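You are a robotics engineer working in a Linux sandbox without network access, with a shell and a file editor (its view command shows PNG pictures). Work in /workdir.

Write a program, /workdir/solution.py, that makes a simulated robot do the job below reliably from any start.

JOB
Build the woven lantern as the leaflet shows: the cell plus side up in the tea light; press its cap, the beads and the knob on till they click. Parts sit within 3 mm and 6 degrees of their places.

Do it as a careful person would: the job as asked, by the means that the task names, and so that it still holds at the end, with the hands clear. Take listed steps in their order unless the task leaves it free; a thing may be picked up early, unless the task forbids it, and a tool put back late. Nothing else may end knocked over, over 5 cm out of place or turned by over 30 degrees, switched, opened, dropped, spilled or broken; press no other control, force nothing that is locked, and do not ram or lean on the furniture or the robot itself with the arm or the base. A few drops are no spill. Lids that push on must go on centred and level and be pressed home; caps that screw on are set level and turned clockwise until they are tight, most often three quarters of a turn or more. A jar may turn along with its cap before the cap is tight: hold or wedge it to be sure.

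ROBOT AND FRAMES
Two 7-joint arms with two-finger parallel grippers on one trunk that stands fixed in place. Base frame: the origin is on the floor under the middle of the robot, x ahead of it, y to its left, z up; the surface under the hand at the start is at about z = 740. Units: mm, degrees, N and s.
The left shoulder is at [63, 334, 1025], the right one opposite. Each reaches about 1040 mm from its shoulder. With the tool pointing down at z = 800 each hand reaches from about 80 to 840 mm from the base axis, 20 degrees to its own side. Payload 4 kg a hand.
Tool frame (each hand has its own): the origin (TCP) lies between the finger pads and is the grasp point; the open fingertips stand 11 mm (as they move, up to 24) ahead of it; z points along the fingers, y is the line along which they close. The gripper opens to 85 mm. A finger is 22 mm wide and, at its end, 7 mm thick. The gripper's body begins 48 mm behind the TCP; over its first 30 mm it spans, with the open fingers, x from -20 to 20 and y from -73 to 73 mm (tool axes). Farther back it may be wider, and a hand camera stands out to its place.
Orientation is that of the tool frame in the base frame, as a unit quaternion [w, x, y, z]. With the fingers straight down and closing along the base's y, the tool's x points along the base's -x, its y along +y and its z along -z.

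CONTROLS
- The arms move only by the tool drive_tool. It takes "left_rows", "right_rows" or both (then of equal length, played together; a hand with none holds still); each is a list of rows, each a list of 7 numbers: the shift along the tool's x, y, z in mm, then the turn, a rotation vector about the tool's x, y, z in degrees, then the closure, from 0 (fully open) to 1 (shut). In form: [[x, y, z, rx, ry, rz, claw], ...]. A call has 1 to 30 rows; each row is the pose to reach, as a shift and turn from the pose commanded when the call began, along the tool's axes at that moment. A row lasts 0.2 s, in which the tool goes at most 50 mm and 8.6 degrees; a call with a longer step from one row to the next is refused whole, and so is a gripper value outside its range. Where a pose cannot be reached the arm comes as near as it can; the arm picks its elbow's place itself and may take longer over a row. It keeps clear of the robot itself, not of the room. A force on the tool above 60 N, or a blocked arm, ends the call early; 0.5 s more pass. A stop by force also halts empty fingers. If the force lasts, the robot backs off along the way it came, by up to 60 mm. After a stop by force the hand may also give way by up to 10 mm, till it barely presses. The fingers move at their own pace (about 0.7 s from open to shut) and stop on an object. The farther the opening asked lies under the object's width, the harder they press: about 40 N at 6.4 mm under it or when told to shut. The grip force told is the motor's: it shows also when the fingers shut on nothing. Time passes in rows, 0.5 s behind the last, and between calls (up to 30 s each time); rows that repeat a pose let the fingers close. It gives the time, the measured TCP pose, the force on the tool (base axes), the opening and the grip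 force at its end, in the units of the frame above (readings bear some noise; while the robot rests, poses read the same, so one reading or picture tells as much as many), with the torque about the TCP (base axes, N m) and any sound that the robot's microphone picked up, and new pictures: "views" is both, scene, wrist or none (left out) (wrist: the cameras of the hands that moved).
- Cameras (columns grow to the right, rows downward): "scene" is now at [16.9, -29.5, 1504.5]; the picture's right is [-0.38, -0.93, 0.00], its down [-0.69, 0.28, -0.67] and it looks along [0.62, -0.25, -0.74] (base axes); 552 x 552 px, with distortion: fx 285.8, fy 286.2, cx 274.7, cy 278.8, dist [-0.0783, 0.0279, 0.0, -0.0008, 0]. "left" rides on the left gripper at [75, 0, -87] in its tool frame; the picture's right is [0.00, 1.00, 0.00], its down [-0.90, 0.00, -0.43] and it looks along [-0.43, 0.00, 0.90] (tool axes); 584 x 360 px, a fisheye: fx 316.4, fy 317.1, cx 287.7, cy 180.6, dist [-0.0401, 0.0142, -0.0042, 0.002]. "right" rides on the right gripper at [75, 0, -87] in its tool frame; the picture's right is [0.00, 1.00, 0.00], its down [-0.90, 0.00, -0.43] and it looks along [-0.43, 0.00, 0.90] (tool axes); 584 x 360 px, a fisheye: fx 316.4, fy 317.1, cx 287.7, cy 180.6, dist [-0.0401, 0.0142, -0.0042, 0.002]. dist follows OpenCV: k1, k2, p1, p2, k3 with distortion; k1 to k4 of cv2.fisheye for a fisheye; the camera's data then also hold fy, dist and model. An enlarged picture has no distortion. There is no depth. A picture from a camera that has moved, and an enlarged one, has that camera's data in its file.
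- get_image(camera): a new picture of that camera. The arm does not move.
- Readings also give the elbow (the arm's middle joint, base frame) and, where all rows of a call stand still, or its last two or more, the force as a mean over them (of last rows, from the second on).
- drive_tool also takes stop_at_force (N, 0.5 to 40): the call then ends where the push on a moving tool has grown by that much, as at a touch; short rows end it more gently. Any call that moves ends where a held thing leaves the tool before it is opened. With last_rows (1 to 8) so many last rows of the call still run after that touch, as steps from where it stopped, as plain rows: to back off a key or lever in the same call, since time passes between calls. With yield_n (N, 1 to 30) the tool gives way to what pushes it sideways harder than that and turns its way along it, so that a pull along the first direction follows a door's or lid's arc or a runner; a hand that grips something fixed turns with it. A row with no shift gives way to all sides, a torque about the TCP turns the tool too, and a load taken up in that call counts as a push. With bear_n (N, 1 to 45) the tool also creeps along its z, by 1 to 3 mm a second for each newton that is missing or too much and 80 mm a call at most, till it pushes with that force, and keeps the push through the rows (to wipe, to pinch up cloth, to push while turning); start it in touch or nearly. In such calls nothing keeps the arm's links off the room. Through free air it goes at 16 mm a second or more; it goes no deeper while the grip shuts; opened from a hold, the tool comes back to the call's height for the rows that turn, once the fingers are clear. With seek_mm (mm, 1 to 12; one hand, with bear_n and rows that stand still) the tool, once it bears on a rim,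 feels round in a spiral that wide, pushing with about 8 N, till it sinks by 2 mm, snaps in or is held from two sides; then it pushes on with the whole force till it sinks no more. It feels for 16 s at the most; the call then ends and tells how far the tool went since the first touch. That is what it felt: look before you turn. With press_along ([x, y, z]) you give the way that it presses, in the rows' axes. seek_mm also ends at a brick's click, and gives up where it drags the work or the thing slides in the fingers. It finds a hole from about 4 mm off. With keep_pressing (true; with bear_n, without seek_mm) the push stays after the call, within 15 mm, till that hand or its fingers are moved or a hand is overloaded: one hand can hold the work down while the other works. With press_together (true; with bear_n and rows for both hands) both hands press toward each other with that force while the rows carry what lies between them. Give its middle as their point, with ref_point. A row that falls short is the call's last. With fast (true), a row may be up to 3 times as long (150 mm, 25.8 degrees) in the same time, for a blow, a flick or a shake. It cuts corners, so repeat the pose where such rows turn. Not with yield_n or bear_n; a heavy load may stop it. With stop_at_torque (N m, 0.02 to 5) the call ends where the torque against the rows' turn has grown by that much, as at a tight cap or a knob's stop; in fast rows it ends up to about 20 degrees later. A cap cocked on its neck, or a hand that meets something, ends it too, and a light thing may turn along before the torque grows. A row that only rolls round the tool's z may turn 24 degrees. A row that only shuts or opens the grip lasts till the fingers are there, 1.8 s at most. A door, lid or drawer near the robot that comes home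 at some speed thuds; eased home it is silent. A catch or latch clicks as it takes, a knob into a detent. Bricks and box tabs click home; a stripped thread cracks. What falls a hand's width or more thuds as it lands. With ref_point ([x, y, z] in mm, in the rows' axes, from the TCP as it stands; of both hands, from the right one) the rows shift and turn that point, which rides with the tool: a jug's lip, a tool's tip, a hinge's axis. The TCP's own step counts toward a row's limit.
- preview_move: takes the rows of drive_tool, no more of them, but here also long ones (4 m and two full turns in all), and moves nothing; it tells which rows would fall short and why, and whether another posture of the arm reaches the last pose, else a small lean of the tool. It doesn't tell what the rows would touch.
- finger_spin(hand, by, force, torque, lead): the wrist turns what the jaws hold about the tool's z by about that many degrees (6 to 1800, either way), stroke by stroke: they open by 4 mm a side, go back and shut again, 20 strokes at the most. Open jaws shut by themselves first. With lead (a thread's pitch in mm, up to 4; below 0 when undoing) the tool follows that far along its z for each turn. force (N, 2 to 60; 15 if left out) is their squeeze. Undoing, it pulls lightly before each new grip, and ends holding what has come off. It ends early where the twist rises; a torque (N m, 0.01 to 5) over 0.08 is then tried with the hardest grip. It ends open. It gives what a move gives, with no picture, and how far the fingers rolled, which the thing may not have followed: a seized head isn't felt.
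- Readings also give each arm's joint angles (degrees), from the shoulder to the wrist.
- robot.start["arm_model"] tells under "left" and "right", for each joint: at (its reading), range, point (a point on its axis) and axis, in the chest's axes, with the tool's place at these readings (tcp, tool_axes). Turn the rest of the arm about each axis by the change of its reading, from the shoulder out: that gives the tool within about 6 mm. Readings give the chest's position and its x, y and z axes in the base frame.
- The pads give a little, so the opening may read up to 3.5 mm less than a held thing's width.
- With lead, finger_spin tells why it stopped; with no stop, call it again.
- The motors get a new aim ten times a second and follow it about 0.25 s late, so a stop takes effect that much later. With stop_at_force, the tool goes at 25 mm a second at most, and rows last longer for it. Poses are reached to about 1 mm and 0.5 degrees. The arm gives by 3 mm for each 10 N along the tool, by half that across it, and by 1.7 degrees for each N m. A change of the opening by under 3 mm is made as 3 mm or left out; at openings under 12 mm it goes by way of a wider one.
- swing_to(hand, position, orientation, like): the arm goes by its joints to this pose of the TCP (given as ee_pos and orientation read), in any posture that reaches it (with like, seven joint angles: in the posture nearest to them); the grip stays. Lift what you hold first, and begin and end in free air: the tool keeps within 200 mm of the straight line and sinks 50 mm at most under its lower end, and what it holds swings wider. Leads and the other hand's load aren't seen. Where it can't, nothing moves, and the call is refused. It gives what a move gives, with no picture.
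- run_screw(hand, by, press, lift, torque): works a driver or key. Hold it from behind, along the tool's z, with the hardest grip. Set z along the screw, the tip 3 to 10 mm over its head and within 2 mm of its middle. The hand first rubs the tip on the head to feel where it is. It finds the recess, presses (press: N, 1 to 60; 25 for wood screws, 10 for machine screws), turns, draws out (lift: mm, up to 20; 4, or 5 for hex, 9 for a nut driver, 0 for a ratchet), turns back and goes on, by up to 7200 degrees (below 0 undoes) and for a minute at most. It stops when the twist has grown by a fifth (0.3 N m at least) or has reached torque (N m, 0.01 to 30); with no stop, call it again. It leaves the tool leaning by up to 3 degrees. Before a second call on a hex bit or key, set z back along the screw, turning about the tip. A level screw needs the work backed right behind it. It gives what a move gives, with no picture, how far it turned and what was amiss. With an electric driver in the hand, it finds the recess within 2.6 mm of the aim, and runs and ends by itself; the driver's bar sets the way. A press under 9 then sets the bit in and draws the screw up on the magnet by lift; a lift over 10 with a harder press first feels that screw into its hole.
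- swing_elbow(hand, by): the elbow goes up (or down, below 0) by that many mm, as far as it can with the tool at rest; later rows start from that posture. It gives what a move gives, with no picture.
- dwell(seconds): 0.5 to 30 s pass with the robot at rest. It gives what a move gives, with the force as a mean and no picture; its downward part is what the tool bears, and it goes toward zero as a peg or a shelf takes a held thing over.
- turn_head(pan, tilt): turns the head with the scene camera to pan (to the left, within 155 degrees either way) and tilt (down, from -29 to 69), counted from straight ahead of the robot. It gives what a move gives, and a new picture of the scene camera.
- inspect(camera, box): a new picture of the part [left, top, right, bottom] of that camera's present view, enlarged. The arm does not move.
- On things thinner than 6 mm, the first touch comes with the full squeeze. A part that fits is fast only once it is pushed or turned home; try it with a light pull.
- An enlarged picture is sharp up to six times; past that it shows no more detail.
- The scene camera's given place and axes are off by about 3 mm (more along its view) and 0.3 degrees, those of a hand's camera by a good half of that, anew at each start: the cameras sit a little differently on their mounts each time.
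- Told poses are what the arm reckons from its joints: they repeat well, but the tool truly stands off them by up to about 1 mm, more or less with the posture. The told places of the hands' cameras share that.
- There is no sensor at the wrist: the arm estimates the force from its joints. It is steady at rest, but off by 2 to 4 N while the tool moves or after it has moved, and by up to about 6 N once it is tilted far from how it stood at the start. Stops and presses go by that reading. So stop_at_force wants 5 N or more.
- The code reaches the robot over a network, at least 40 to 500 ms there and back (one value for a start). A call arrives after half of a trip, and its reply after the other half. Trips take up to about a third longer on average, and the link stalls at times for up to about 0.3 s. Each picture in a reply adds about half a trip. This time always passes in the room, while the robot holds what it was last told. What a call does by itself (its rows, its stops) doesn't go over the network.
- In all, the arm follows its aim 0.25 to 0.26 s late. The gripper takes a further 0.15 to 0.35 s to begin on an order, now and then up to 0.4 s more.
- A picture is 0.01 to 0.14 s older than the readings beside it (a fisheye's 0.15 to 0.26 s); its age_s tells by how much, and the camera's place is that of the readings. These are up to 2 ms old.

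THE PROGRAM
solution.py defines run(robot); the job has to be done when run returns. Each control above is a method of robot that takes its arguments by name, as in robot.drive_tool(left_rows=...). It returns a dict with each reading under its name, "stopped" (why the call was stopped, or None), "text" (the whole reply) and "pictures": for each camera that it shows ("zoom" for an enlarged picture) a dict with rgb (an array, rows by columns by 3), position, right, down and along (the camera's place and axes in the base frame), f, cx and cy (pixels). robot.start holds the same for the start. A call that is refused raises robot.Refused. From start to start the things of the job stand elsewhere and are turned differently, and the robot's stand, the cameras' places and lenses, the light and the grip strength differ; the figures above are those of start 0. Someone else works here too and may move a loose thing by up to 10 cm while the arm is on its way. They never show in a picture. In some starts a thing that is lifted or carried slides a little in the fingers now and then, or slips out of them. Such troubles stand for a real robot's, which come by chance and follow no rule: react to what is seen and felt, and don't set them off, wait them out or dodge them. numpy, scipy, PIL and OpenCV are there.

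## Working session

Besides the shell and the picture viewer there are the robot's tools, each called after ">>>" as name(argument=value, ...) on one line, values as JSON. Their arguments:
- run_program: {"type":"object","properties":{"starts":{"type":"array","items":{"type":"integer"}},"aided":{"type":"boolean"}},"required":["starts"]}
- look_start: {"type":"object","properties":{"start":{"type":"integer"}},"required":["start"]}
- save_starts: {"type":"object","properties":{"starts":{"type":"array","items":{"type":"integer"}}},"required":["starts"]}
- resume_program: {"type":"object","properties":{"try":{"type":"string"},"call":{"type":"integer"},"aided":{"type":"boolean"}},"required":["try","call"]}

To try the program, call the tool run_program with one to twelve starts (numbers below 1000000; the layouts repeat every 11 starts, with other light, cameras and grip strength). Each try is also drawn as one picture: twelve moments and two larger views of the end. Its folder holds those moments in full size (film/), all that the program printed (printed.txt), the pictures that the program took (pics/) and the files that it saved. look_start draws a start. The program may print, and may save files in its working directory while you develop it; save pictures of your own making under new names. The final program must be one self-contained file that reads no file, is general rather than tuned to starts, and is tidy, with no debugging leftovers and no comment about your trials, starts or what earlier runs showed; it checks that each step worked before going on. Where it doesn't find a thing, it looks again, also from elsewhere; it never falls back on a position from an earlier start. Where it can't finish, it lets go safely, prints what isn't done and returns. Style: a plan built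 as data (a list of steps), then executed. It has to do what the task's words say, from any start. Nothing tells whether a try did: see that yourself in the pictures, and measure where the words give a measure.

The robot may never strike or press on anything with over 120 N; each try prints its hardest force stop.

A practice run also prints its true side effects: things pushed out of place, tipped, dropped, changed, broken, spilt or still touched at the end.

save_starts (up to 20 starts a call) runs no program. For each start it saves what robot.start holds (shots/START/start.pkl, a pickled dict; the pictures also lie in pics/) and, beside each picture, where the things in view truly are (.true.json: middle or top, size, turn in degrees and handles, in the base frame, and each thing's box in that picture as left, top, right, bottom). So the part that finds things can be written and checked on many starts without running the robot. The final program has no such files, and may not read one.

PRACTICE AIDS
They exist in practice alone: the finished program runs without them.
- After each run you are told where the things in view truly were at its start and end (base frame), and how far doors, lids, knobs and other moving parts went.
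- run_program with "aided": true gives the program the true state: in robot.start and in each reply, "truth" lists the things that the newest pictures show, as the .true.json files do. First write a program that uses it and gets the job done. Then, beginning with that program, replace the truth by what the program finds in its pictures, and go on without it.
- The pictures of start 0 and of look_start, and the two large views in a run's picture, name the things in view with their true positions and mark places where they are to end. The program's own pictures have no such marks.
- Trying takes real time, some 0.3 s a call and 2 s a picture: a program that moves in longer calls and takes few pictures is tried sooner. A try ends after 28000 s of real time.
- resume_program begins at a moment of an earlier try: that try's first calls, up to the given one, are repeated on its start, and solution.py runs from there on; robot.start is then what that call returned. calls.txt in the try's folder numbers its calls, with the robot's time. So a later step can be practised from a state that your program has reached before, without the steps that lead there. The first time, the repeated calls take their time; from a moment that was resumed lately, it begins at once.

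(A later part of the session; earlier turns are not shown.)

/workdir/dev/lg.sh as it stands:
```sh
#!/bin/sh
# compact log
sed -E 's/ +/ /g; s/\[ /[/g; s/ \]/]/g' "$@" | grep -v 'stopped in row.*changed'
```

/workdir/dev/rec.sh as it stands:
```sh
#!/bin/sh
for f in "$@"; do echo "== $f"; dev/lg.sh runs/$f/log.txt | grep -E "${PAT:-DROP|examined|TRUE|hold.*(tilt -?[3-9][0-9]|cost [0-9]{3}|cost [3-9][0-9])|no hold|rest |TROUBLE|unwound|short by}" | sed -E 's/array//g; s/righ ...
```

```bash
cd /workdir && cat src/70_builder.py
```

```text
# ---------------------------------------------------------------- building

def calibrate(views, base):
    """The camera's mount and the base's pose that best explain several views of the base."""
    matched = []
    for view in views:
        T, quality = fit(BASE, base, (3, 3, 2, 0.3, 0.3, 1.5), [view])
        note('  calib view', p6(T), round(quality, 2))  #DEV
        if quality < 0.45:
            raise Trouble("the base is not clearly seen")
        points, tangents = visible_edges(BASE, T, view)
        matched.append((view, points, view.match(apply(T, points), tangents @ T[:3, :3].T, 3)))

    def residuals(x):
        for view in views:
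            view.camera = moved(view.told, x[:6])
        T = moved(base, [*x[6:9], 0, 0, x[9]])
        return np.concatenate([x / (2, 2, 2, 0.2, 0.2, 0.2, 5, 5, 0.1, 3)]
                              + [0.3 * misfit(view, apply(T, points), match) for view, points, match in matched])

    x = least_squares(residuals, np.zeros(10)).x
    note('  calibrated', x.round(2))  #DEV
    return moved(np.eye(4), x[:6]), moved(base, [*x[6:9], 0, 0, x[9]])


# Where a part is aimed if it doesn't go in at once: along x and y in units of its play, and a turn in degrees.
NUDGES = ((0, 0, 0), (0, 0, 0), (1.4, 0, 0), (0, 1, 0), (0, -1, 0), (-1.4, 0, 0), (0, 0, 0.5), (0, 0, -0.5),
          (0, 2, 0), (0, -2, 0), (1, 1, 0.3), (-1, -1, 0.3), (-1, 1, -0.3), (1, -1, -0.3))


class Builder:
    """The right hand builds; the left hand's camera watches from the side."""

    def __init__(self, robot):
        self.hand, self.watcher = Hand(robot, "right"), Hand(robot, "left")
        self.bench = None
        self.held = self.lost = self.origin = None
        self.slipped = self.regrip = False
        self.watching = None

    # ---- getting about

    @property
    def load(self):
        """The held part, in the base frame."""
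        return self.held.moved_to(self.hand.pose @ self.held.pose)

    def gripper(self):
        return [self.hand.thing]

    def feel(self, *waypoints, **options):
        """Move; False if a touch ended the move."""
        arrived = self.hand.move(*waypoints, **options)
        alarm = "left the tool" in str(self.hand.stopped)
        if self.held and (alarm or not self.hand.grips(self.held.kind.width)):
            note('  left the tool at', p6(self.load.pose), self.hand.width, self.hand.squeeze)  #DEV
            self.hand.grip(self.hand.opening)
            if not self.hand.grips(self.held.kind.width):
                self.lost, self.held, self.slipped = self.load, None, True
                raise Trouble(f"the {self.lost.kind.name} has slipped out of the fingers")
        return self.feel(*self.hand.remaining, **options) if alarm else arrived

    def go(self, *waypoints, **options):
        if not self.feel(*waypoints, **options):
            raise Trouble(f"the arm stopped on its way ({self.hand.stopped})")

    def aloft(self, T):
        """T, raised until the gripper and its load pass over everything on the table."""
        parts = [*self.bench.built.values(), *self.bench.stock] if self.bench else []
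        top = max([part.corners[:, 2].max() for part in parts], default=TABLE + 145)
        corners = np.vstack([gripper_shape(self.hand.opening).corners, *([self.held.corners] if self.held else [])])
        T = self.hand.within_reach(shift(z=max(0, top + 22 - apply(T, corners)[:, 2].min())) @ T)
        for bound, away in zip(self.bench.bounds if self.bench else (), (shift(y=3), shift(x=-3))):
            while clearance(apply(T, corners), [bound]).min() < 12:
                T = away @ T
        return T

    def travel(self, goal):
        """Up, across with the wrist turning the way that its joint allows, and down to the goal."""
        hand = self.hand
        if hand.joints[5] < 5 or abs(hand.joints[4]) > 135 or hand.stopped == "out of reach":
            self.unwind()
        start, end = self.aloft(hand.aim), self.aloft(goal)
        count = max(4, int(abs(heading(end) - heading(start)) / 24))
        self.go(start, *(self.aloft(under_way(start, end, k / count)) for k in range(1, count)), end)
        hand.raise_elbow()
        self.go(goal, step=25)

    def unwind(self):
        """Get the arm back into its usual posture, high above the table."""
        hand = self.hand
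        home = tool(hand.shoulder + (400, 0, 90))
        hand.move(shift(z=max(0, home[2, 3] - hand.aim[2, 3])) @ hand.aim)
        hand.move(at(hand.aim, home[:3, 3]))
        hand.swing_to(home, like=hand.posture(home).tolist())
        note('  unwound', hand.joints)  #DEV

    def watch(self, wanted):
        """Bring the left hand's camera to bear on the lantern, or take it out of the way."""
        watcher = self.watcher
        if wanted and not self.watching:
            middle = apply(self.bench.base, (0, 0, 100))
            yaw = np.degrees(np.arctan2(*(middle - watcher.shoulder)[1::-1])) - 3
            watcher.move(looking_at(middle, 620, yaw, -42))
        elif not wanted and self.watching is not False:
            parked = tool(watcher.shoulder + (300, -120, 60), 0)
            if not watcher.move(shift(z=max(0, parked[2, 3] - 80 - watcher.pose[2, 3])) @ watcher.aim, parked):
                watcher.swing_to(parked)
        self.watching = wanted

    # ---- looking

    def look_around(self, aside=0):
        """Survey the table from above, from places that lie up to so far beside the usual ones."""
        hand, views = self.hand, []
        self.watch(False)
        offset = np.array([*15 + RANDOM.uniform(-aside, aside, 2), 0])
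        spots = [(x, y) for k, y in enumerate((190, -70, -320)) for x in (320, 490, 680)[::1 if k % 2 == 0 else -1]]
        self.go(self.aloft(hand.aim))
        hand.opening = WIDEST
        for x, y in spots:
            place = (hand.shoulder[0] + x, hand.shoulder[1] + y, TABLE + 290) + offset
            goal = hand.within_reach(tool(place, 180, min(20, (x - 320) / 10)))
            self.go(goal) if views else self.travel(goal)
            views.append(hand.picture())
        survey = Survey(views, unhidden_pixels(hand), hand.shoulder)
        if self.bench:
            self.bench.survey, self.bench.passed_over = survey, []
        return survey

    def prepare(self):
        """Take stock of the table; again, and from other places, if something of the kit isn't seen."""
        for aside in (0, 25, 40):
            try:
                self.take_stock(self.look_around(aside))
            except Trouble as trouble:
                print(f"looking around: {trouble}")
            if self.bench and not any(self.bench.unaccounted_for(step) for step in PLAN if step.kind.name not in LOOKS):
                return
        if not self.bench:
            raise Missing("the base and the racks were not found")

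    def take_stock(self, survey):
        """Feel for the base's height, learn from it how the hand's camera sits on its mount, and find the racks."""
        hand, found = self.hand, survey.place_of("base")
        base = pose(found[:3, 3] + BASE_TOP * UP, (0, 0, wrap(yaw_of(found), 90)))
        hand.opening = 0
        self.travel(tool(apply(base, (-42, 0, fingertips(0) + 8))))
        if self.feel(shift(z=-16) @ hand.aim, step=1.5, stop_at_force=6):
            raise Trouble("the base is not to be felt")
        base[2, 3] = hand.pose[2, 3] - fingertips(0)
        self.go(shift(z=30) @ hand.aim, step=10)
        hand.opening, views = WIDEST, []
        for yaw, tilt, distance in ((180, 0, 210), (270, 0, 270), (90, 0, 270), (180, 25, 280)):
            self.travel(looking_at(base[:3, 3], distance, yaw, tilt))
            views.append(hand.enlarged(apply(base, BASE.corners)))
        hand.mount, base = calibrate(views, base)
        for view in survey.views:
            view.camera = view.told @ hand.mount
        self.bench = Bench(Survey(survey.views, survey.unhidden, hand.shoulder), base)

    def both_views(self, points):
        self.watch(True)
        return [self.hand.enlarged(points), self.watcher.enlarged(points)]

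    def examine(self, guess, others, least):
        """The part that lies about there, whichever way up, as seen from three sides; or None."""
        views, self.hand.opening = [], WIDEST
        for yaw in sorted((75, 180, 285), reverse=bool(heading(self.hand.aim) > 180)):
            self.travel(self.aloft(looking_at(guess.middle, 300, yaw)))
            views.append(self.hand.enlarged(guess.corners, 45))
        T, quality = how_it_lies(guess.kind, guess.pose, views, others)
        note('  examined', guess.moved_to(T).middle.round(1), 'lean %.0f q %.2f' % (lean_of(T), quality)); show('examine', views, [(guess.kind.shape, T)], others); checkpoint((guess, views, others, self.bench.table), 'ex%d' % _S['calls'])  #DEV
        part, bench = guess.moved_to(T), self.bench
        seen = quality > least and is_credible(part, views, others, bench)
        return at_rest(part, views, bench.table) if seen else None

    def search_for(self, lost, afresh=False):
        """Find the missing parts like this one and take them into the stock; unless afresh, only in new places."""
        bench, found = self.bench, []
        self.look_around(aside=25 * afresh)
        bench.stock = [part for part in bench.stock if part.kind is not lost.kind or part.kind.name not in LOOKS]
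        known, missing = bench.obstacles() + bench.loose_things(but=lost.kind), bench.unaccounted_for(lost)
        changed = [1 if afresh else changes(view, earlier)
                   for view, earlier in zip(bench.survey.views, bench.first_views)]
        guesses = likely_poses(Evidence(bench.survey, lost, known, bench.table, changed), lost.kind.shape)[:6]
        guesses = sorted(guesses + [(0.55, self.origin)] * bool(self.lost), key=lambda guess: -guess[0])
        note('  guesses', missing, [(round(float(q), 2), *lost.moved_to(T).middle.round().tolist()) for q, T in guesses])  #DEV
        for score, T in guesses:
            if len(found) < missing and score > (0.5 if found else 0.1):
                part = self.examine(lost.moved_to(T), known, (0.56 if lost.kind.period else 0.68) - score / 4)
                if part and all(norm(part.middle - other.middle) > 10 for other in found):
                    found.append(part)
        bench.stock += found
        checkpoint(self, 'lost%d' % _S['calls'])  #DEV
        return found

    # ---- taking a part

    def fetch(self, step):
        """Get a part for this step into the fingers, looking again if none is where it was last seen."""
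        bench = self.bench
        for looked in range(4):
            if looked == 1:
                self.look_around(aside=15)
            elif looked:
                bench.stock = [part for part in bench.stock if not part.serves(step)]
                self.search_for(Part(step.kind, np.eye(4), step.colour), afresh=looked > 2)
            for part in bench.candidates(step, self.hand.shoulder)[:4]:
                bench.passed_over.append((part.kind, part.middle[:2]))
                if self.take(step, part):
                    return
        raise Missing(f"no {step.kind.name} was found that can be picked up")

    def look_closely(self, part, above):
        """The part as the hand's camera sees it from above its hold, or None if it isn't there."""
        hand, kind, views = self.hand, part.kind, []
        racked = kind.name not in LOOKS
        stations = [above]
        if racked:
            stations.insert(0, pose(45 * unit((hand.shoulder - above[:3, 3]) * (1, 1, 0)) + 30 * UP) @ above)
        for station in map(hand.within_reach, stations):
            self.go(station, step=25) if views else self.travel(station)
            views.append(hand.enlarged(part.corners))
        others = self.bench.obstacles(but=part)
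        spread = (2.5, 2.5, 0.5, 0.5 * racked, 0.3 * racked, 1.5 if kind.period else 0)
        T, quality = max((fit(*part.thing, spread, views, others) for _ in range(2)), key=lambda found: found[1])
        note('  look', p6(T), round(quality, 2)); show('look ' + kind.name, views, [(kind.shape, T)], others)  #DEV
        part = part.moved_to(pose(apply(T, 8 * UP) - 8 * UP, (0, 0, yaw_of(T))))
        return part if quality > 0.42 and (kind is not CELL or face_of(part, views) == "plus") else None

    def take(self, step, seen):
        """Pick the part up, after a close look if it stands. False if it isn't there or can't be had."""
        hand, bench = self.hand, self.bench
        self.regrip = not (seen.stands or seen.kind.period)

        def later(held):
            direct = np.inf if self.regrip else choose_seat(hand, bench, step, held, seen)[0]
            return min(direct, rest_cost(held))

        part, hold = choose_hold(hand, bench, seen, later)
        if part is None:
            note('  no hold', p6(seen.pose))  #DEV
            return False
        if self.watching and not (seen.stands and norm(hold[:2, 3] - self.watcher.pose[:2, 3]) > 230):
            self.watch(False)
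        hand.opening = part.kind.width + PLAY
        rise = part.corners[:, 2].max() - apply(hold, gripper_shape(hand.opening).corners)[:, 2].min()
        if seen.stands:
            part = self.look_closely(seen, shift(z=rise + 18) @ hold)
            if part is None:
                return False
            hold = part.pose @ inv(seen.pose) @ hold
            self.go(hand.within_reach(shift(z=rise + 5) @ hold), step=10)
        else:
            before = pose(30 * way_out(hold)) @ hold
            self.travel(hand.within_reach(shift(z=max(rise - 10, 20)) @ before))
            self.feel(before, step=5, stop_at_force=9)
        self.grasp(seen, part, hold)
        return True

    def grasp(self, seen, part, hold):
        """Go down to the hold, shut the fingers and lift."""
        hand, kind, out = self.hand, part.kind, way_out(hold)
        if not hand.stopped and self.feel(hold, step=4, stop_at_force=8):
            hand.settle(hold, within=0.6)
        if not (hand.stopped or part.stands) and np.ptp(part.corners[:, 2]) < 7:
            self.feel(shift(z=-6) @ hold, step=1, stop_at_force=6)
        if hand.stopped:
            growth = (fingertips(kind.width) - fingertips(hand.opening)) * -hold[2, 2]
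            self.go(shift(z=growth + 0.4) @ hand.pose)
        if norm(hand.pose[:3, 3] - hold[:3, 3]) < 5:
            hand.grip_gently(kind.width) if kind is SHADE else hand.grip(0)
        note('  gripped', hand.width, hand.squeeze, hand.force, p6(inv(hold) @ hand.pose)[:3])  #DEV
        self.bench.forget(seen)
        self.origin = part.pose
        if not (hand.grips(kind.width) and -4.5 < hand.width - kind.width < 2 + 2 * kind.is_ball):
            self.lost = seen
            hand.grip(kind.width + PLAY)
            self.go(pose(25 * out) @ hand.aim, step=5)
            raise Trouble(f"the fingers have missed the {kind.name}")
        held = part.moved_to(inv(hand.pose) @ part.pose)
        self.held = held.moved_to(shift(y=-gripped_point(held)[1]) @ held.pose)
        free = pose(kind.lift * out) @ hand.aim
        way, pull = ([free], 9) if part.stands else ([free, self.aloft(free)], 14)
        if not self.feel(*way, step=5, stop_at_force=pull) and "force" in str(hand.stopped):
            self.lost = self.let_go()
            raise Trouble(f"the {kind.name} is stuck")
        hand.clicks = 0

    def set_down(self, rest=None):
        """Put the held part down with the tool at this pose, or else back where it was taken."""
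        rest = self.origin @ inv(self.held.pose) if rest is None else rest
        self.watch(False)
        self.travel(shift(z=30) @ rest)
        for aside in (0, 0.7, -0.7, 1.4, -1.4, 0):
            self.go(shift(z=22) @ rest @ shift(y=aside), step=4)
            self.feel(shift(z=-2) @ rest @ shift(y=aside), step=2, stop_at_force=7)
            if self.hand.pose[2, 3] < rest[2, 3] + 6:
                break
        self.lost = self.let_go()

    # ---- fitting a part

    def see_lantern(self, views, others):
        """Follow any shift of the lantern, and bring the side camera into agreement with the hand's."""
        bench = self.bench
        marks = bench.landmarks()
        others = others + [thing for thing in bench.lantern() if thing[0] not in dict(marks)]
        middle = bench.base @ shift(z=POST_HEIGHT * (len(bench.built) > 5))
        change, quality = fit(Assembly(marks), np.eye(4), (0.8, 0.8, 0, 0, 0, 0.4), views[:1], others, middle)
        if quality > 0.42:
            bench.shift_lantern(change)
        error, agreed = fit(Assembly(bench.landmarks()), np.eye(4), (2, 2, 2, 0.15, 0.15, 0.15), views[1:], others,
                            middle)
        note('  lantern', p6(inv(middle) @ change @ middle)[[0, 1, 5]], round(quality, 2), p6(inv(middle) @ error @ middle), round(agreed, 2))  #DEV
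        if agreed > 0.42:
            views[1].camera = inv(error) @ views[1].camera
            self.watcher.mount = inv(views[1].told) @ views[1].camera
        show('lantern', views, bench.landmarks(), others)  #DEV

    def line_up(self, step):
        """Measure how the part sits in the fingers, and how the parts stand that are to take it."""
        hand, bench, kind = self.hand, self.bench, step.kind
        ground = bench.built["frame"].corners if "frame" in bench.built else apply(bench.base, BASE.corners)
        views = self.both_views(np.vstack([self.load.corners, ground]))
        self.see_lantern(views, self.gripper() + [self.load.thing])
        for name in set(step.on) - {"frame"}:
            taker = bench.built[name]
            spread = (0.5, 0.5, 0, 0, 0, 0) if taker.kind is TEA_LIGHT else (0.1, 0.1, 0, 0.3, 0.3, 0.3)
            T, quality = fit(*taker.thing, spread, views, self.gripper() + [self.load.thing] + bench.lantern([name]))
            if quality > 0.5:
                taker.pose = T
        others = self.gripper() + bench.lantern()
        pads = at(hand.pose, apply(hand.pose, gripped_point(self.held)))
        firm = 0 if kind.is_ball else 0.8 if kind is FRAME else 0.4
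        spreads = [(slide, 0.3, slide, firm, slide * (firm > 0), firm) for slide in (1.5, 5)]
        T, quality = max((fit(*self.load.thing, spread, views, others, pads) for spread in spreads),
                         key=lambda found: found[1])
        note('  held change', p6(inv(pads) @ T @ inv(self.load.pose) @ pads), round(quality, 2), 'w', hand.width); show('held ' + step.name, views, [(kind.shape, T)], others)  #DEV
        if quality < 0.4:
            raise Trouble(f"the {kind.name} is not seen in the fingers")
        self.held.pose = inv(hand.pose) @ T

    def splay(self, step):
        """By how much a panel's two posts lean apart, as they do if one of its edges has missed its groove."""
        posts = [self.bench.built[name] for name in step.on]
        views = self.both_views(np.vstack([post.corners for post in posts]))
        others = self.gripper() + [self.load.thing] + self.bench.lantern(step.on)
        found = [fit(*post.thing, (0.2, 0.2, 0.1, 0.3, 2, 0.5), views, others, at(self.load.pose, post.pose[:3, 3]))
                 for post in posts]
        a, b = (apply(T, POST.crown[0]) for T, _ in found)
        note('  splay', round(norm(a - b) - 2 * POST_SPAN, 1), [(p6(inv(post.pose) @ T)[3:], round(q, 2)) for post, (T, q) in zip(posts, found)]); show('splay', views, [(POST.shape, T) for T, _ in found], others)  #DEV
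        return norm(a - b) - 2 * POST_SPAN

    def insert(self, step, seat, entry):
        """Lower the part by feel; True if it got down to its seat."""
        kind = step.kind

        def height():
            return self.load.pose[2, 3] - seat[2, 3]

        clear = self.feel(shift(z=-8) @ self.hand.aim, step=1.5, stop_at_force=6)
        if kind is PANEL and (clear or height() < entry - 2.5):
            self.feel(shift(z=24 - height()) @ self.hand.aim, step=4, stop_at_force=7)
            if self.splay(step) > 6:
                return False
        for force in (7, 10):
            if (clear or height() < entry - 2.5) and height() > kind.drop + 0.4 * (force - 6):
                clear = self.feel(shift(z=kind.drop - height() - 4) @ self.hand.aim, step=2, stop_at_force=force)
        note('  down', p6(inv(seat) @ self.load.pose), self.hand.force)  #DEV
        return height() < kind.drop + kind.guided

    def put(self, step, seat):
        """Carry the held part to its seat, work it in and let go."""
        hand, kind = self.hand, step.kind
        entry = 2 * kind.entry if step.name == "blue arch" else kind.entry
        hover = {SHADE: 46, POST: 70}.get(kind, entry + 13)

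        def over(height, x=0, y=0, turn=0):
            return seat @ pose((x * kind.play[0], y * kind.play[1], height), (0, 0, turn)) @ inv(self.held.pose)

        self.travel(over(hover))
        for nudge in NUDGES:
            self.line_up(step)
            seat = nearest_alike(kind, self.bench.seat(step), seat)
            start = over(entry + 2, *nudge)
            self.go(over(hover), start, step=6)
            hand.settle(start, apply(self.held.pose, kind.feet), (*np.multiply(0.55, kind.play), 0.9), seat[:3, :3])
            if self.insert(step, seat, entry):
                return self.let_go()
            self.go(over(hover), step=6)
        raise Trouble(f"the {kind.name} doesn't go into its seat")

    def let_go(self):
        hand, part = self.hand, self.load
        if hand.force[2] > 5:
            hand.move(shift(z=hand.force[2] / 3) @ hand.aim)
        self.held = None
        hand.grip(part.kind.width + RELEASE)
        rise = part.corners[:, 2].max() - apply(hand.pose, gripper_shape(hand.opening).corners)[:, 2].min()
        self.go(hand.within_reach(pose((rise + 15) * way_out(hand.aim)) @ hand.aim), step=10)
        return part

    def press(self, part):
        """Press on the part with the fingertips; if it is one that clicks, harder and harder until it does."""
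        hand = self.hand
        hand.opening = 16 if part.kind in (CAP, TEA_LIGHT) else 0
        crown = max(apply(part.pose, part.kind.crown), key=lambda point: point[2])
        on_top = tool(crown + (1 + fingertips(hand.opening)) * UP, heading(hand.aim))
        self.go(shift(z=36) @ on_top, step=10)
        self.go(shift(z=6) @ on_top, step=6)
        self.feel(shift(z=-6) @ on_top, step=1.5, stop_at_force=6)
        proud = hand.pose[2, 3] - on_top[2, 3]
        note('  touched', round(proud, 2))  #DEV
        if not part.kind.clicks:
            stroke = 3 + part.kind.guided + part.kind.push / 3
            self.feel(shift(z=-stroke) @ hand.aim, step=2, stop_at_force=part.kind.push)
        for force in (12, 18, 24, 30, 37, 45, 45):
            if part.kind.clicks and not hand.clicks and abs(proud) < 2.5:
                hand.drive([hand.aim] * 6, bear_n=force)
                note('  pressed', force, round(hand.pose[2, 3] - on_top[2, 3], 2))  #DEV
        self.go(shift(z=3) @ hand.pose, shift(z=36) @ on_top, step=5)

    def straighten(self, meant):
        """Pinch a card that leans in its slots, so that it stands as it is meant to."""
        hand, hold = self.hand, choose_hold(self.hand, self.bench, meant, lambda held: 0)[1]
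        if hold is not None:
            hand.opening = meant.kind.width + 2 * RELEASE
            self.travel(shift(z=30) @ hold)
            if self.feel(hold, step=4, stop_at_force=7):
                hand.grip(0)
                hand.grip(meant.kind.width + 2 * RELEASE)
            self.go(shift(z=30) @ hold, step=5)

    def look_at_seat(self, step, left_at):
        """The part as it sits in its seat or where it was let go above it, or None if it isn't seen there."""
        kind, seat = step.kind, self.bench.seat(step)
        views = self.both_views(np.vstack([apply(T, kind.shape.corners) for T in (seat, left_at)]))
        others = self.gripper() + self.bench.lantern()
        lean, turn, high = 0 if kind.is_ball else 0.6, 1 if kind.period else 0, max(left_at[2, 3] - seat[2, 3], 4)
        T, quality = fit(kind.shape, seat, (0.6, 0.6, 1.2, lean, lean, turn), views, others)
        halfway = shift(z=high / 2) @ seat
        U, loosely = fit(kind.shape, halfway, (1, 1, high / 3, 6 * lean, 4 * lean, turn), views, others)
        if loosely > quality + 0.1:
            T, quality = U, loosely
        note('  seated', p6(inv(seat) @ T), round(quality, 2)); show('seated ' + step.name, views, [(kind.shape, T)], others)  #DEV
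        part = Part(kind, T, step.colour)
        return part if quality > 0.45 and (kind is not CELL or face_of(part, views[:1]) == "plus") else None

    def make_fast(self, step, left_at):
        """Press the part home if need be, and see that it sits as it should."""
        kind, hand, seat = step.kind, self.hand, self.bench.seat(step)
        self.lost = Part(kind, left_at, step.colour)
        if kind is CELL or (kind.clicks and not hand.clicks):
            self.press(Part(kind, seat))
        for _ in range(4):
            part = self.look_at_seat(step, left_at)
            if part is None:
                raise Trouble(f"the {kind.name} is not seen in its seat")
            high = (apply(part.pose, kind.feet) - apply(seat, kind.feet))[:, 2].max()
            upright = lean_of(part.pose) < (2.5 if kind.shape is ARCH.shape else 4)
            if high < (2.2 if kind.drop else 1.5) and upright and (hand.clicks or not kind.clicks):
                self.bench.built[step.name], self.lost = part, None
                return
            if kind.shape is ARCH.shape and high < 1.5:
                self.straighten(Part(ARCH, seat))
            elif kind.crown:
                self.press(part)
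        raise Trouble(f"the {kind.name} doesn't sit right")

    def attempt(self, step):
        bench = self.bench
        if self.lost:
            found = self.search_for(Part(step.kind, self.lost.pose, step.colour))
            slipped, self.lost, self.slipped = self.slipped, None, False
            for part in found:
                if slipped and part.stands and norm((part.pose - bench.seat(step))[:2, 3]) < 3:
                    bench.forget(part)
                    self.travel(tool((*part.middle[:2], max(part.corners[:, 2].max() + 60, bench.base[2, 3] + 90))))
                    return self.make_fast(step, part.pose)
        if not self.held:
            self.fetch(step)
        seat = None if self.regrip else choose_seat(self.hand, bench, step, self.held)[1]
        if seat is None:
            return self.set_down(choose_rest(self.hand, bench, self.held))
        self.regrip = step.kind.name in LOOKS
        self.make_fast(step, self.put(step, seat).pose)

    def carry_out(self, step):
        note('STEP', step.name); checkpoint(self, step)  #DEV
        for _ in range(9):
            try:
                self.attempt(step)
            except Missing:
                raise
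            except (Trouble, self.hand.robot.Refused) as trouble:
                print(f"{step.name}: {trouble}")
                note('TROUBLE', trouble)  #DEV
            if step.name in self.bench.built:
                return
        raise Trouble(f"the {step.name} could not be fitted")

    # ---- finishing

    def look_over(self):
        """See that pressing the knob on has left the lantern's upper parts in their places."""
        bench = self.bench
        steps = [step for step in PLAN if step.place[2] >= POST_HEIGHT]
        self.hand.opening = WIDEST
        self.travel(self.aloft(looking_at(apply(bench.base, (0, 0, DECK + 20)), 240, 215)))
        views = self.both_views(np.vstack([bench.built[step.name].corners for step in steps]))
        self.see_lantern(views, self.gripper())
        for step, seat in [(step, bench.seat(step)) for step in steps]:
            turn = 0 if step.kind.is_ball else 0.6
            T, quality = fit(step.kind.shape, seat, (1, 1, 1, turn, turn, turn), views,
                             self.gripper() + bench.lantern([step.name]))
            note('  final', step.name, p6(inv(seat) @ T), round(quality, 2))  #DEV
            if quality < 0.4 or norm((T - seat)[:3, 3]) > 3 or norm(turn_of(inv(seat) @ T)) > 6:
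                del bench.built[step.name]
        show('final', views, [bench.built[s.name].thing for s in steps if s.name in bench.built])  #DEV

    def withdraw(self):
        """Put back what is still in the fingers, and take both hands away from the lantern."""
        if self.held:
            self.set_down()
        self.watch(False)
        self.travel(tool(self.hand.shoulder + (380, -100, 0)))

    def undone(self):
        return [step.name for step in PLAN if not self.bench or step.name not in self.bench.built]


def run(robot):
    builder = Builder(robot)
    try:
        builder.prepare()
        for step in PLAN:
            builder.carry_out(step)
        builder.look_over()
    except Exception as trouble:
        import traceback; note('STOPPED', traceback.format_exc())  #DEV
        print("Stopped:", trouble)
    try:
        builder.withdraw()
    except (Trouble, robot.Refused) as trouble:
        print("The hands could not be taken clear:", trouble)
    print("Not done: " + ", ".join(builder.undone()) if builder.undone() else "The lantern is built.")
```

```bash
cd /workdir && N=30 dev/rec.sh 036_start0 036_start1 036_start2 036_start3 036_start5 036_start7; cat dev/x_slip.py
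```

```text
== 036_start0
 185 312 DROP row 6
 187 317 TROUBLE the panel has slipped out of the fingers
 217 372 examined [582.1 -539.7 754.5] lean 92 q 0.85
 217 372 TRUE [([581.0, -539.0, 755.0], 92)] FOUND [(([582., -540., 754.]), 88)] cpu 23
 217 372 no hold [532.6 -532.87 752.31 60.17 69.38 52.25]
 237 411 no hold [532.6 -532.87 752.31 60.17 69.38 52.25]
 266 466 examined [582.1 -539.7 754.6] lean 88 q 0.90
 266 466 TRUE [([581.0, -539.0, 755.0], 92)] FOUND [(([582., -540., 754.]), 88)] cpu 22
 266 466 no hold [532.64 -532.9 752.36 60. 69.36 52.27]
 295 536 examined [582. -539.8 754.5] lean 92 q 0.83
 295 536 TRUE [([581.0, -539.0, 755.0], 92)] FOUND [(([582., -540., 754.]), 88)] cpu 25
 295 536 no hold [532.54 -532.98 752.26 -75.97 65.93 -87.8]
== 036_start1
 131 225 DROP row 1
 133 229 TROUBLE the panel has slipped out of the fingers
 163 282 examined [616.8 -683.6 801.2] lean 169 q 0.86
 163 282 TRUE [([617.0, -684.0, 802.0], 11)] FOUND [(([617., -684., 801.]), 11)] cpu 21
 224 405 DROP row 3
 226 409 TROUBLE the panel has slipped out of the fingers
 256 466 examined [698.7 -667.2 793.1] lean 92 q 0.38
 266 495 examined [626.9 -661.7 762.7] lean 90 q 0.92
 266 495 TRUE [([627.0, -662.0, 763.0], 90)] FOUND [(([627., -662., 763.]), 90)] cpu 36
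 266 495 no hold [576.92 -662.04 762.81 68.9 69.82 69.17]
 286 533 no hold [576.92 -662.04 762.81 68.9 69.82 69.17]
 315 587 examined [626.9 -661.8 762.4] lean 90 q 0.84
 315 587 TRUE [([627.0, -662.0, 763.0], 90)] FOUND [(([627., -662., 762.]), 90)] cpu 25
 315 587 no hold [576.86 -662.17 762.5 -69.8 68.97 -69.16]
 344 652 examined [627.1 -661.7 762.4] lean 90 q 0.91
 344 652 TRUE [([627.0, -662.0, 763.0], 90)] FOUND [(([627., -662., 762.]), 90)] cpu 20
 344 652 no hold [577.14 -662.01 762.49 -69.69 69.07 -69.12]
== 036_start2
 102 191 hold [774.7 -138.4 757.66 0. 0. 0.] yaw 180 tilt 30 roll 0 cost 10.5 w 14 [1. 0. 86.]
 163 296 DROP row 7
 165 302 TROUBLE the panel has slipped out of the fingers
 195 361 examined [630.3 -498.8 748.9] lean 91 q 0.73
 195 361 TRUE [([630.0, -501.0, 759.0], 76)] FOUND [(([630., -499., 750.]), 89)] cpu 24
 195 361 no hold [658.83 -539.87 748.49 44.32 -106.27 -114.97]
 267 498 no hold [658.83 -539.87 748.49 44.32 -106.27 -114.97]
 296 557 examined [628.4 -503.2 758.4] lean 104 q 0.88
 296 557 TRUE [([629.0, -503.0, 759.0], 76)] FOUND [(([628., -503., 758.]), 76)] cpu 25
 296 557 no hold [655.63 -543.42 746.68 -71.67 -28.19 21.35]
 325 628 examined [629. -501.7 752.3] lean 84 q 0.73
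 325 628 TRUE [([629.0, -503.0, 759.0], 76)] FOUND [(([629., -502., 752.]), 84)] cpu 21
 325 628 no hold [655.71 -543.71 747.2 -79.33 -30.09 18.93]
== 036_start3
 102 186 hold [774.1 -140.3 757.56 0. 0. 0.] yaw 180 tilt 30 roll 0 cost 10.4 w 14 [1. 0. 86.]
 185 327 DROP row 1
 187 331 TROUBLE the panel has slipped out of the fingers
 217 388 examined [704.3 -634.3 792.9] lean 158 q 0.34
 226 418 examined [625. -618.2 762.5] lean 90 q 0.92
 226 418 TRUE [([626.0, -618.0, 763.0], 90)] FOUND [(([625., -618., 762.]), 90)] cpu 37
 226 418 no hold [574.97 -617.85 762.54 68.99 69.38 68.5]
 246 459 no hold [574.97 -617.85 762.54 68.99 69.38 68.5]
 275 516 examined [625. -618.2 762.4] lean 90 q 0.87
 275 516 TRUE [([626.0, -618.0, 763.0], 90)] FOUND [(([625., -618., 762.]), 90)] cpu 25
 275 516 no hold [575.01 -617.97 762.64 -69.63 69.47 -69.7]
 304 588 examined [624.9 -618.1 762.7] lean 90 q 0.93
 304 588 TRUE [([626.0, -618.0, 763.0], 90)] FOUND [(([625., -618., 763.]), 90)] cpu 23
 304 588 no hold [574.88 -617.83 762.88 -69.67 69.4 -69.84]
== 036_start5
 81 151 hold [775.7 -192.1 757.75 0. 0. 0.] yaw 270 tilt 25 roll 0 cost 59.8 w 14 [0. 1. 53.]
 103 193 hold [775.7 -138.1 757.75 0. 0. 0.] yaw 180 tilt 30 roll 0 cost 12.2 w 14 [1. 0. 86.]
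 161 294 DROP row 7
 163 300 TROUBLE the panel has slipped out of the fingers
 193 357 examined [659.1 -627.2 791.9] lean 172 q 0.40
 203 389 examined [638.5 -490.8 784.2] lean 140 q 0.33
 212 417 examined [619.5 -448.9 802.] lean 52 q 0.35
 221 445 examined [645.9 -534.3 745.] lean 97 q 0.33
 230 473 examined [643.7 -496.9 822.4] lean 71 q 0.33
 230 473 TRUE [([635.0, -491.0, 779.0], 67)] FOUND [] cpu 75
 352 707 TROUBLE the panel is not seen in its seat
 382 765 examined [707.5 -628.4 785.8] lean 75 q 0.29
 392 796 examined [632.3 -538.4 738.1] lean 89 q 0.31
 401 824 examined [658.9 -510.5 783.7] lean 81 q 0.39
 410 852 examined [635.5 -564.9 796.1] lean 98 q 0.39
 419 879 examined [622.4 -481.8 796.8] lean 23 q 0.39
 428 908 examined [579.6 -517.4 788.1] lean 18 q 0.39
 428 908 TRUE [([628.0, -504.0, 771.0], 69), ([612.0, -512.0, 770.0], 74)] FOUND [] cpu 92
 477 1006 examined [610.4 -505.1 744.6] lean 106 q 0.43
 486 1034 examined [633.5 -565. 789.9] lean 15 q 0.30
 496 1064 examined [628.9 -486.5 771.7] lean 48 q 0.42
 505 1094 examined [668.8 -508.7 786.2] lean 99 q 0.42
 515 1125 examined [589.9 -519.9 778.5] lean 11 q 0.38
 524 1152 examined [635. -545.7 735.] lean 95 q 0.32
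 524 1152 TRUE [([628.0, -504.0, 771.0], 69), ([612.0, -512.0, 770.0], 74)] FOUND [] cpu 93
 553 1219 examined [620.4 -508.9 748.5] lean 99 q 0.58
 562 1248 examined [615.9 -504.5 800.6] lean 94 q 0.33
 571 1276 examined [622.8 -566.1 777.1] lean 90 q 0.34
 571 1276 TRUE [([628.0, -504.0, 771.0], 69), ([612.0, -512.0, 770.0], 74)] FOUND [] cpu 51
== 036_start7
 53 100 TROUBLE the post has slipped out of the fingers
 83 156 examined [670. -464.1 815.1] lean 0 q 0.61
 83 156 TRUE [] FOUND [(([670., -464., 815.]), 0)] cpu 23
 138 266 TROUBLE the post has slipped out of the fingers
 168 320 examined [670.7 -371.9 815.] lean 0 q 0.64
 168 320 TRUE [] FOUND [(([671., -372., 815.]), 0)] cpu 24
 173 342 hold [773.8 -138.3 757.45 0. 0. 0.] yaw 180 tilt 30 roll 0 cost 10.5 w 14 [1. 0. 86.]
 203 396 DROP row 5
 205 401 TROUBLE the panel has slipped out of the fingers
 235 456 examined [614.5 -619.8 780.4] lean 6 q 0.44
 244 486 examined [666.2 -568.9 799.5] lean 54 q 0.54
 244 486 TRUE [([656.0, -566.0, 799.0], 44)] FOUND [(([666., -569., 798.]), 54)] cpu 38
 356 665 TROUBLE the panel doesn't go into its seat
 457 797 TROUBLE the panel doesn't go into its seat
 581 968 TROUBLE the panel doesn't go into its seat
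 682 1102 TROUBLE the panel doesn't go into its seat
 800 1262 TROUBLE the panel doesn't go into its seat
 915 1417 TROUBLE the panel doesn't go into its seat
1021 1560 TROUBLE the panel doesn't go into its seat
1125 1702 TROUBLE the panel doesn't go into its seat
import json as _js
_NAMES = {'tea light': 'tea light body', 'cell': 'coin cell', 'cap': 'flame cap', 'shade': 'shade', 'post': 'post', 'panel': 'woven panel', 'frame': 'frame', 'bead': 'bead', 'arch': 'card arch', 'knob': 'knob'}
DROPS = {'panel': .5}; ONLY = list(range(4, 12))
def _things(r):
    t = r.get('truth') or []; return t['things'] if isinstance(t, dict) else t
_seen = {}
def _picture(self):
    r = self.robot.get_image(camera=self.side)
    for x in _things(r): _seen[x['name'], tuple(x['centre'])] = x
    return View(r['pictures'][self.side], self.mount)
Hand.picture = _picture
_put0, _drive0, _search0 = Builder.put, Hand.drive, Builder.search_for
_done = set()
def _put(self, step, seat):
    if 'rnd' not in _S: _S['rnd'] = np.random.default_rng(int(abs(self.hand.pose[:3, 3]).sum() * 10))
    if step.name not in _done and _S['rnd'].random() < DROPS.get(step.name, DROPS.get(step.kind.name, 0)): _S['drop'] = self.held.kind.width
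    _done.add(step.name)
    return _put0(self, step, seat)
def _drive(self, poses, **o):
    if self.side == 'right' and 'drop' in _S:
        w = _S.pop('drop'); poses = poses[:24]; k = _S['rnd'].integers(0, max(len(poses) - 6, 1)); poses = poses[:k + 5]; poses += poses[-1:] * 3
        rows = [[*map(float, p6(inv(self.aim) @ T)), 1 - (self.opening if i < k else min(85, w + 6)) / 85] for i, T in enumerate(poses)]
        note('DROP row', k); self.read(self.robot.drive_tool(right_rows=rows)); self.aim = self.pose; self.stopped = 'the held thing left the tool'
        return
    _drive0(self, poses, **o)
def _search(self, lost, **k):
    _seen.clear(); t = _tm.process_time()
    found = _search0(self, lost, **k)
    c = [x for x in _seen.values() if (lost.colour + ' ' + _NAMES[lost.kind.name]).strip() in x['name'] and 'rack' not in x['name'] and not (lost.kind in (POST, PANEL) and x['tilt'] < 3)]
    note('TRUE', [(x['centre'], x['tilt']) for x in c], 'FOUND', [(p.middle.round(), round(lean_of(p.pose))) for p in found], 'cpu %.0f' % (_tm.process_time() - t))
    _js.dump(c, open('true%d.json' % _S['calls'], 'w'))
    return found
Builder.put, Hand.drive, Builder.search_for = _put, _drive, _search
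```

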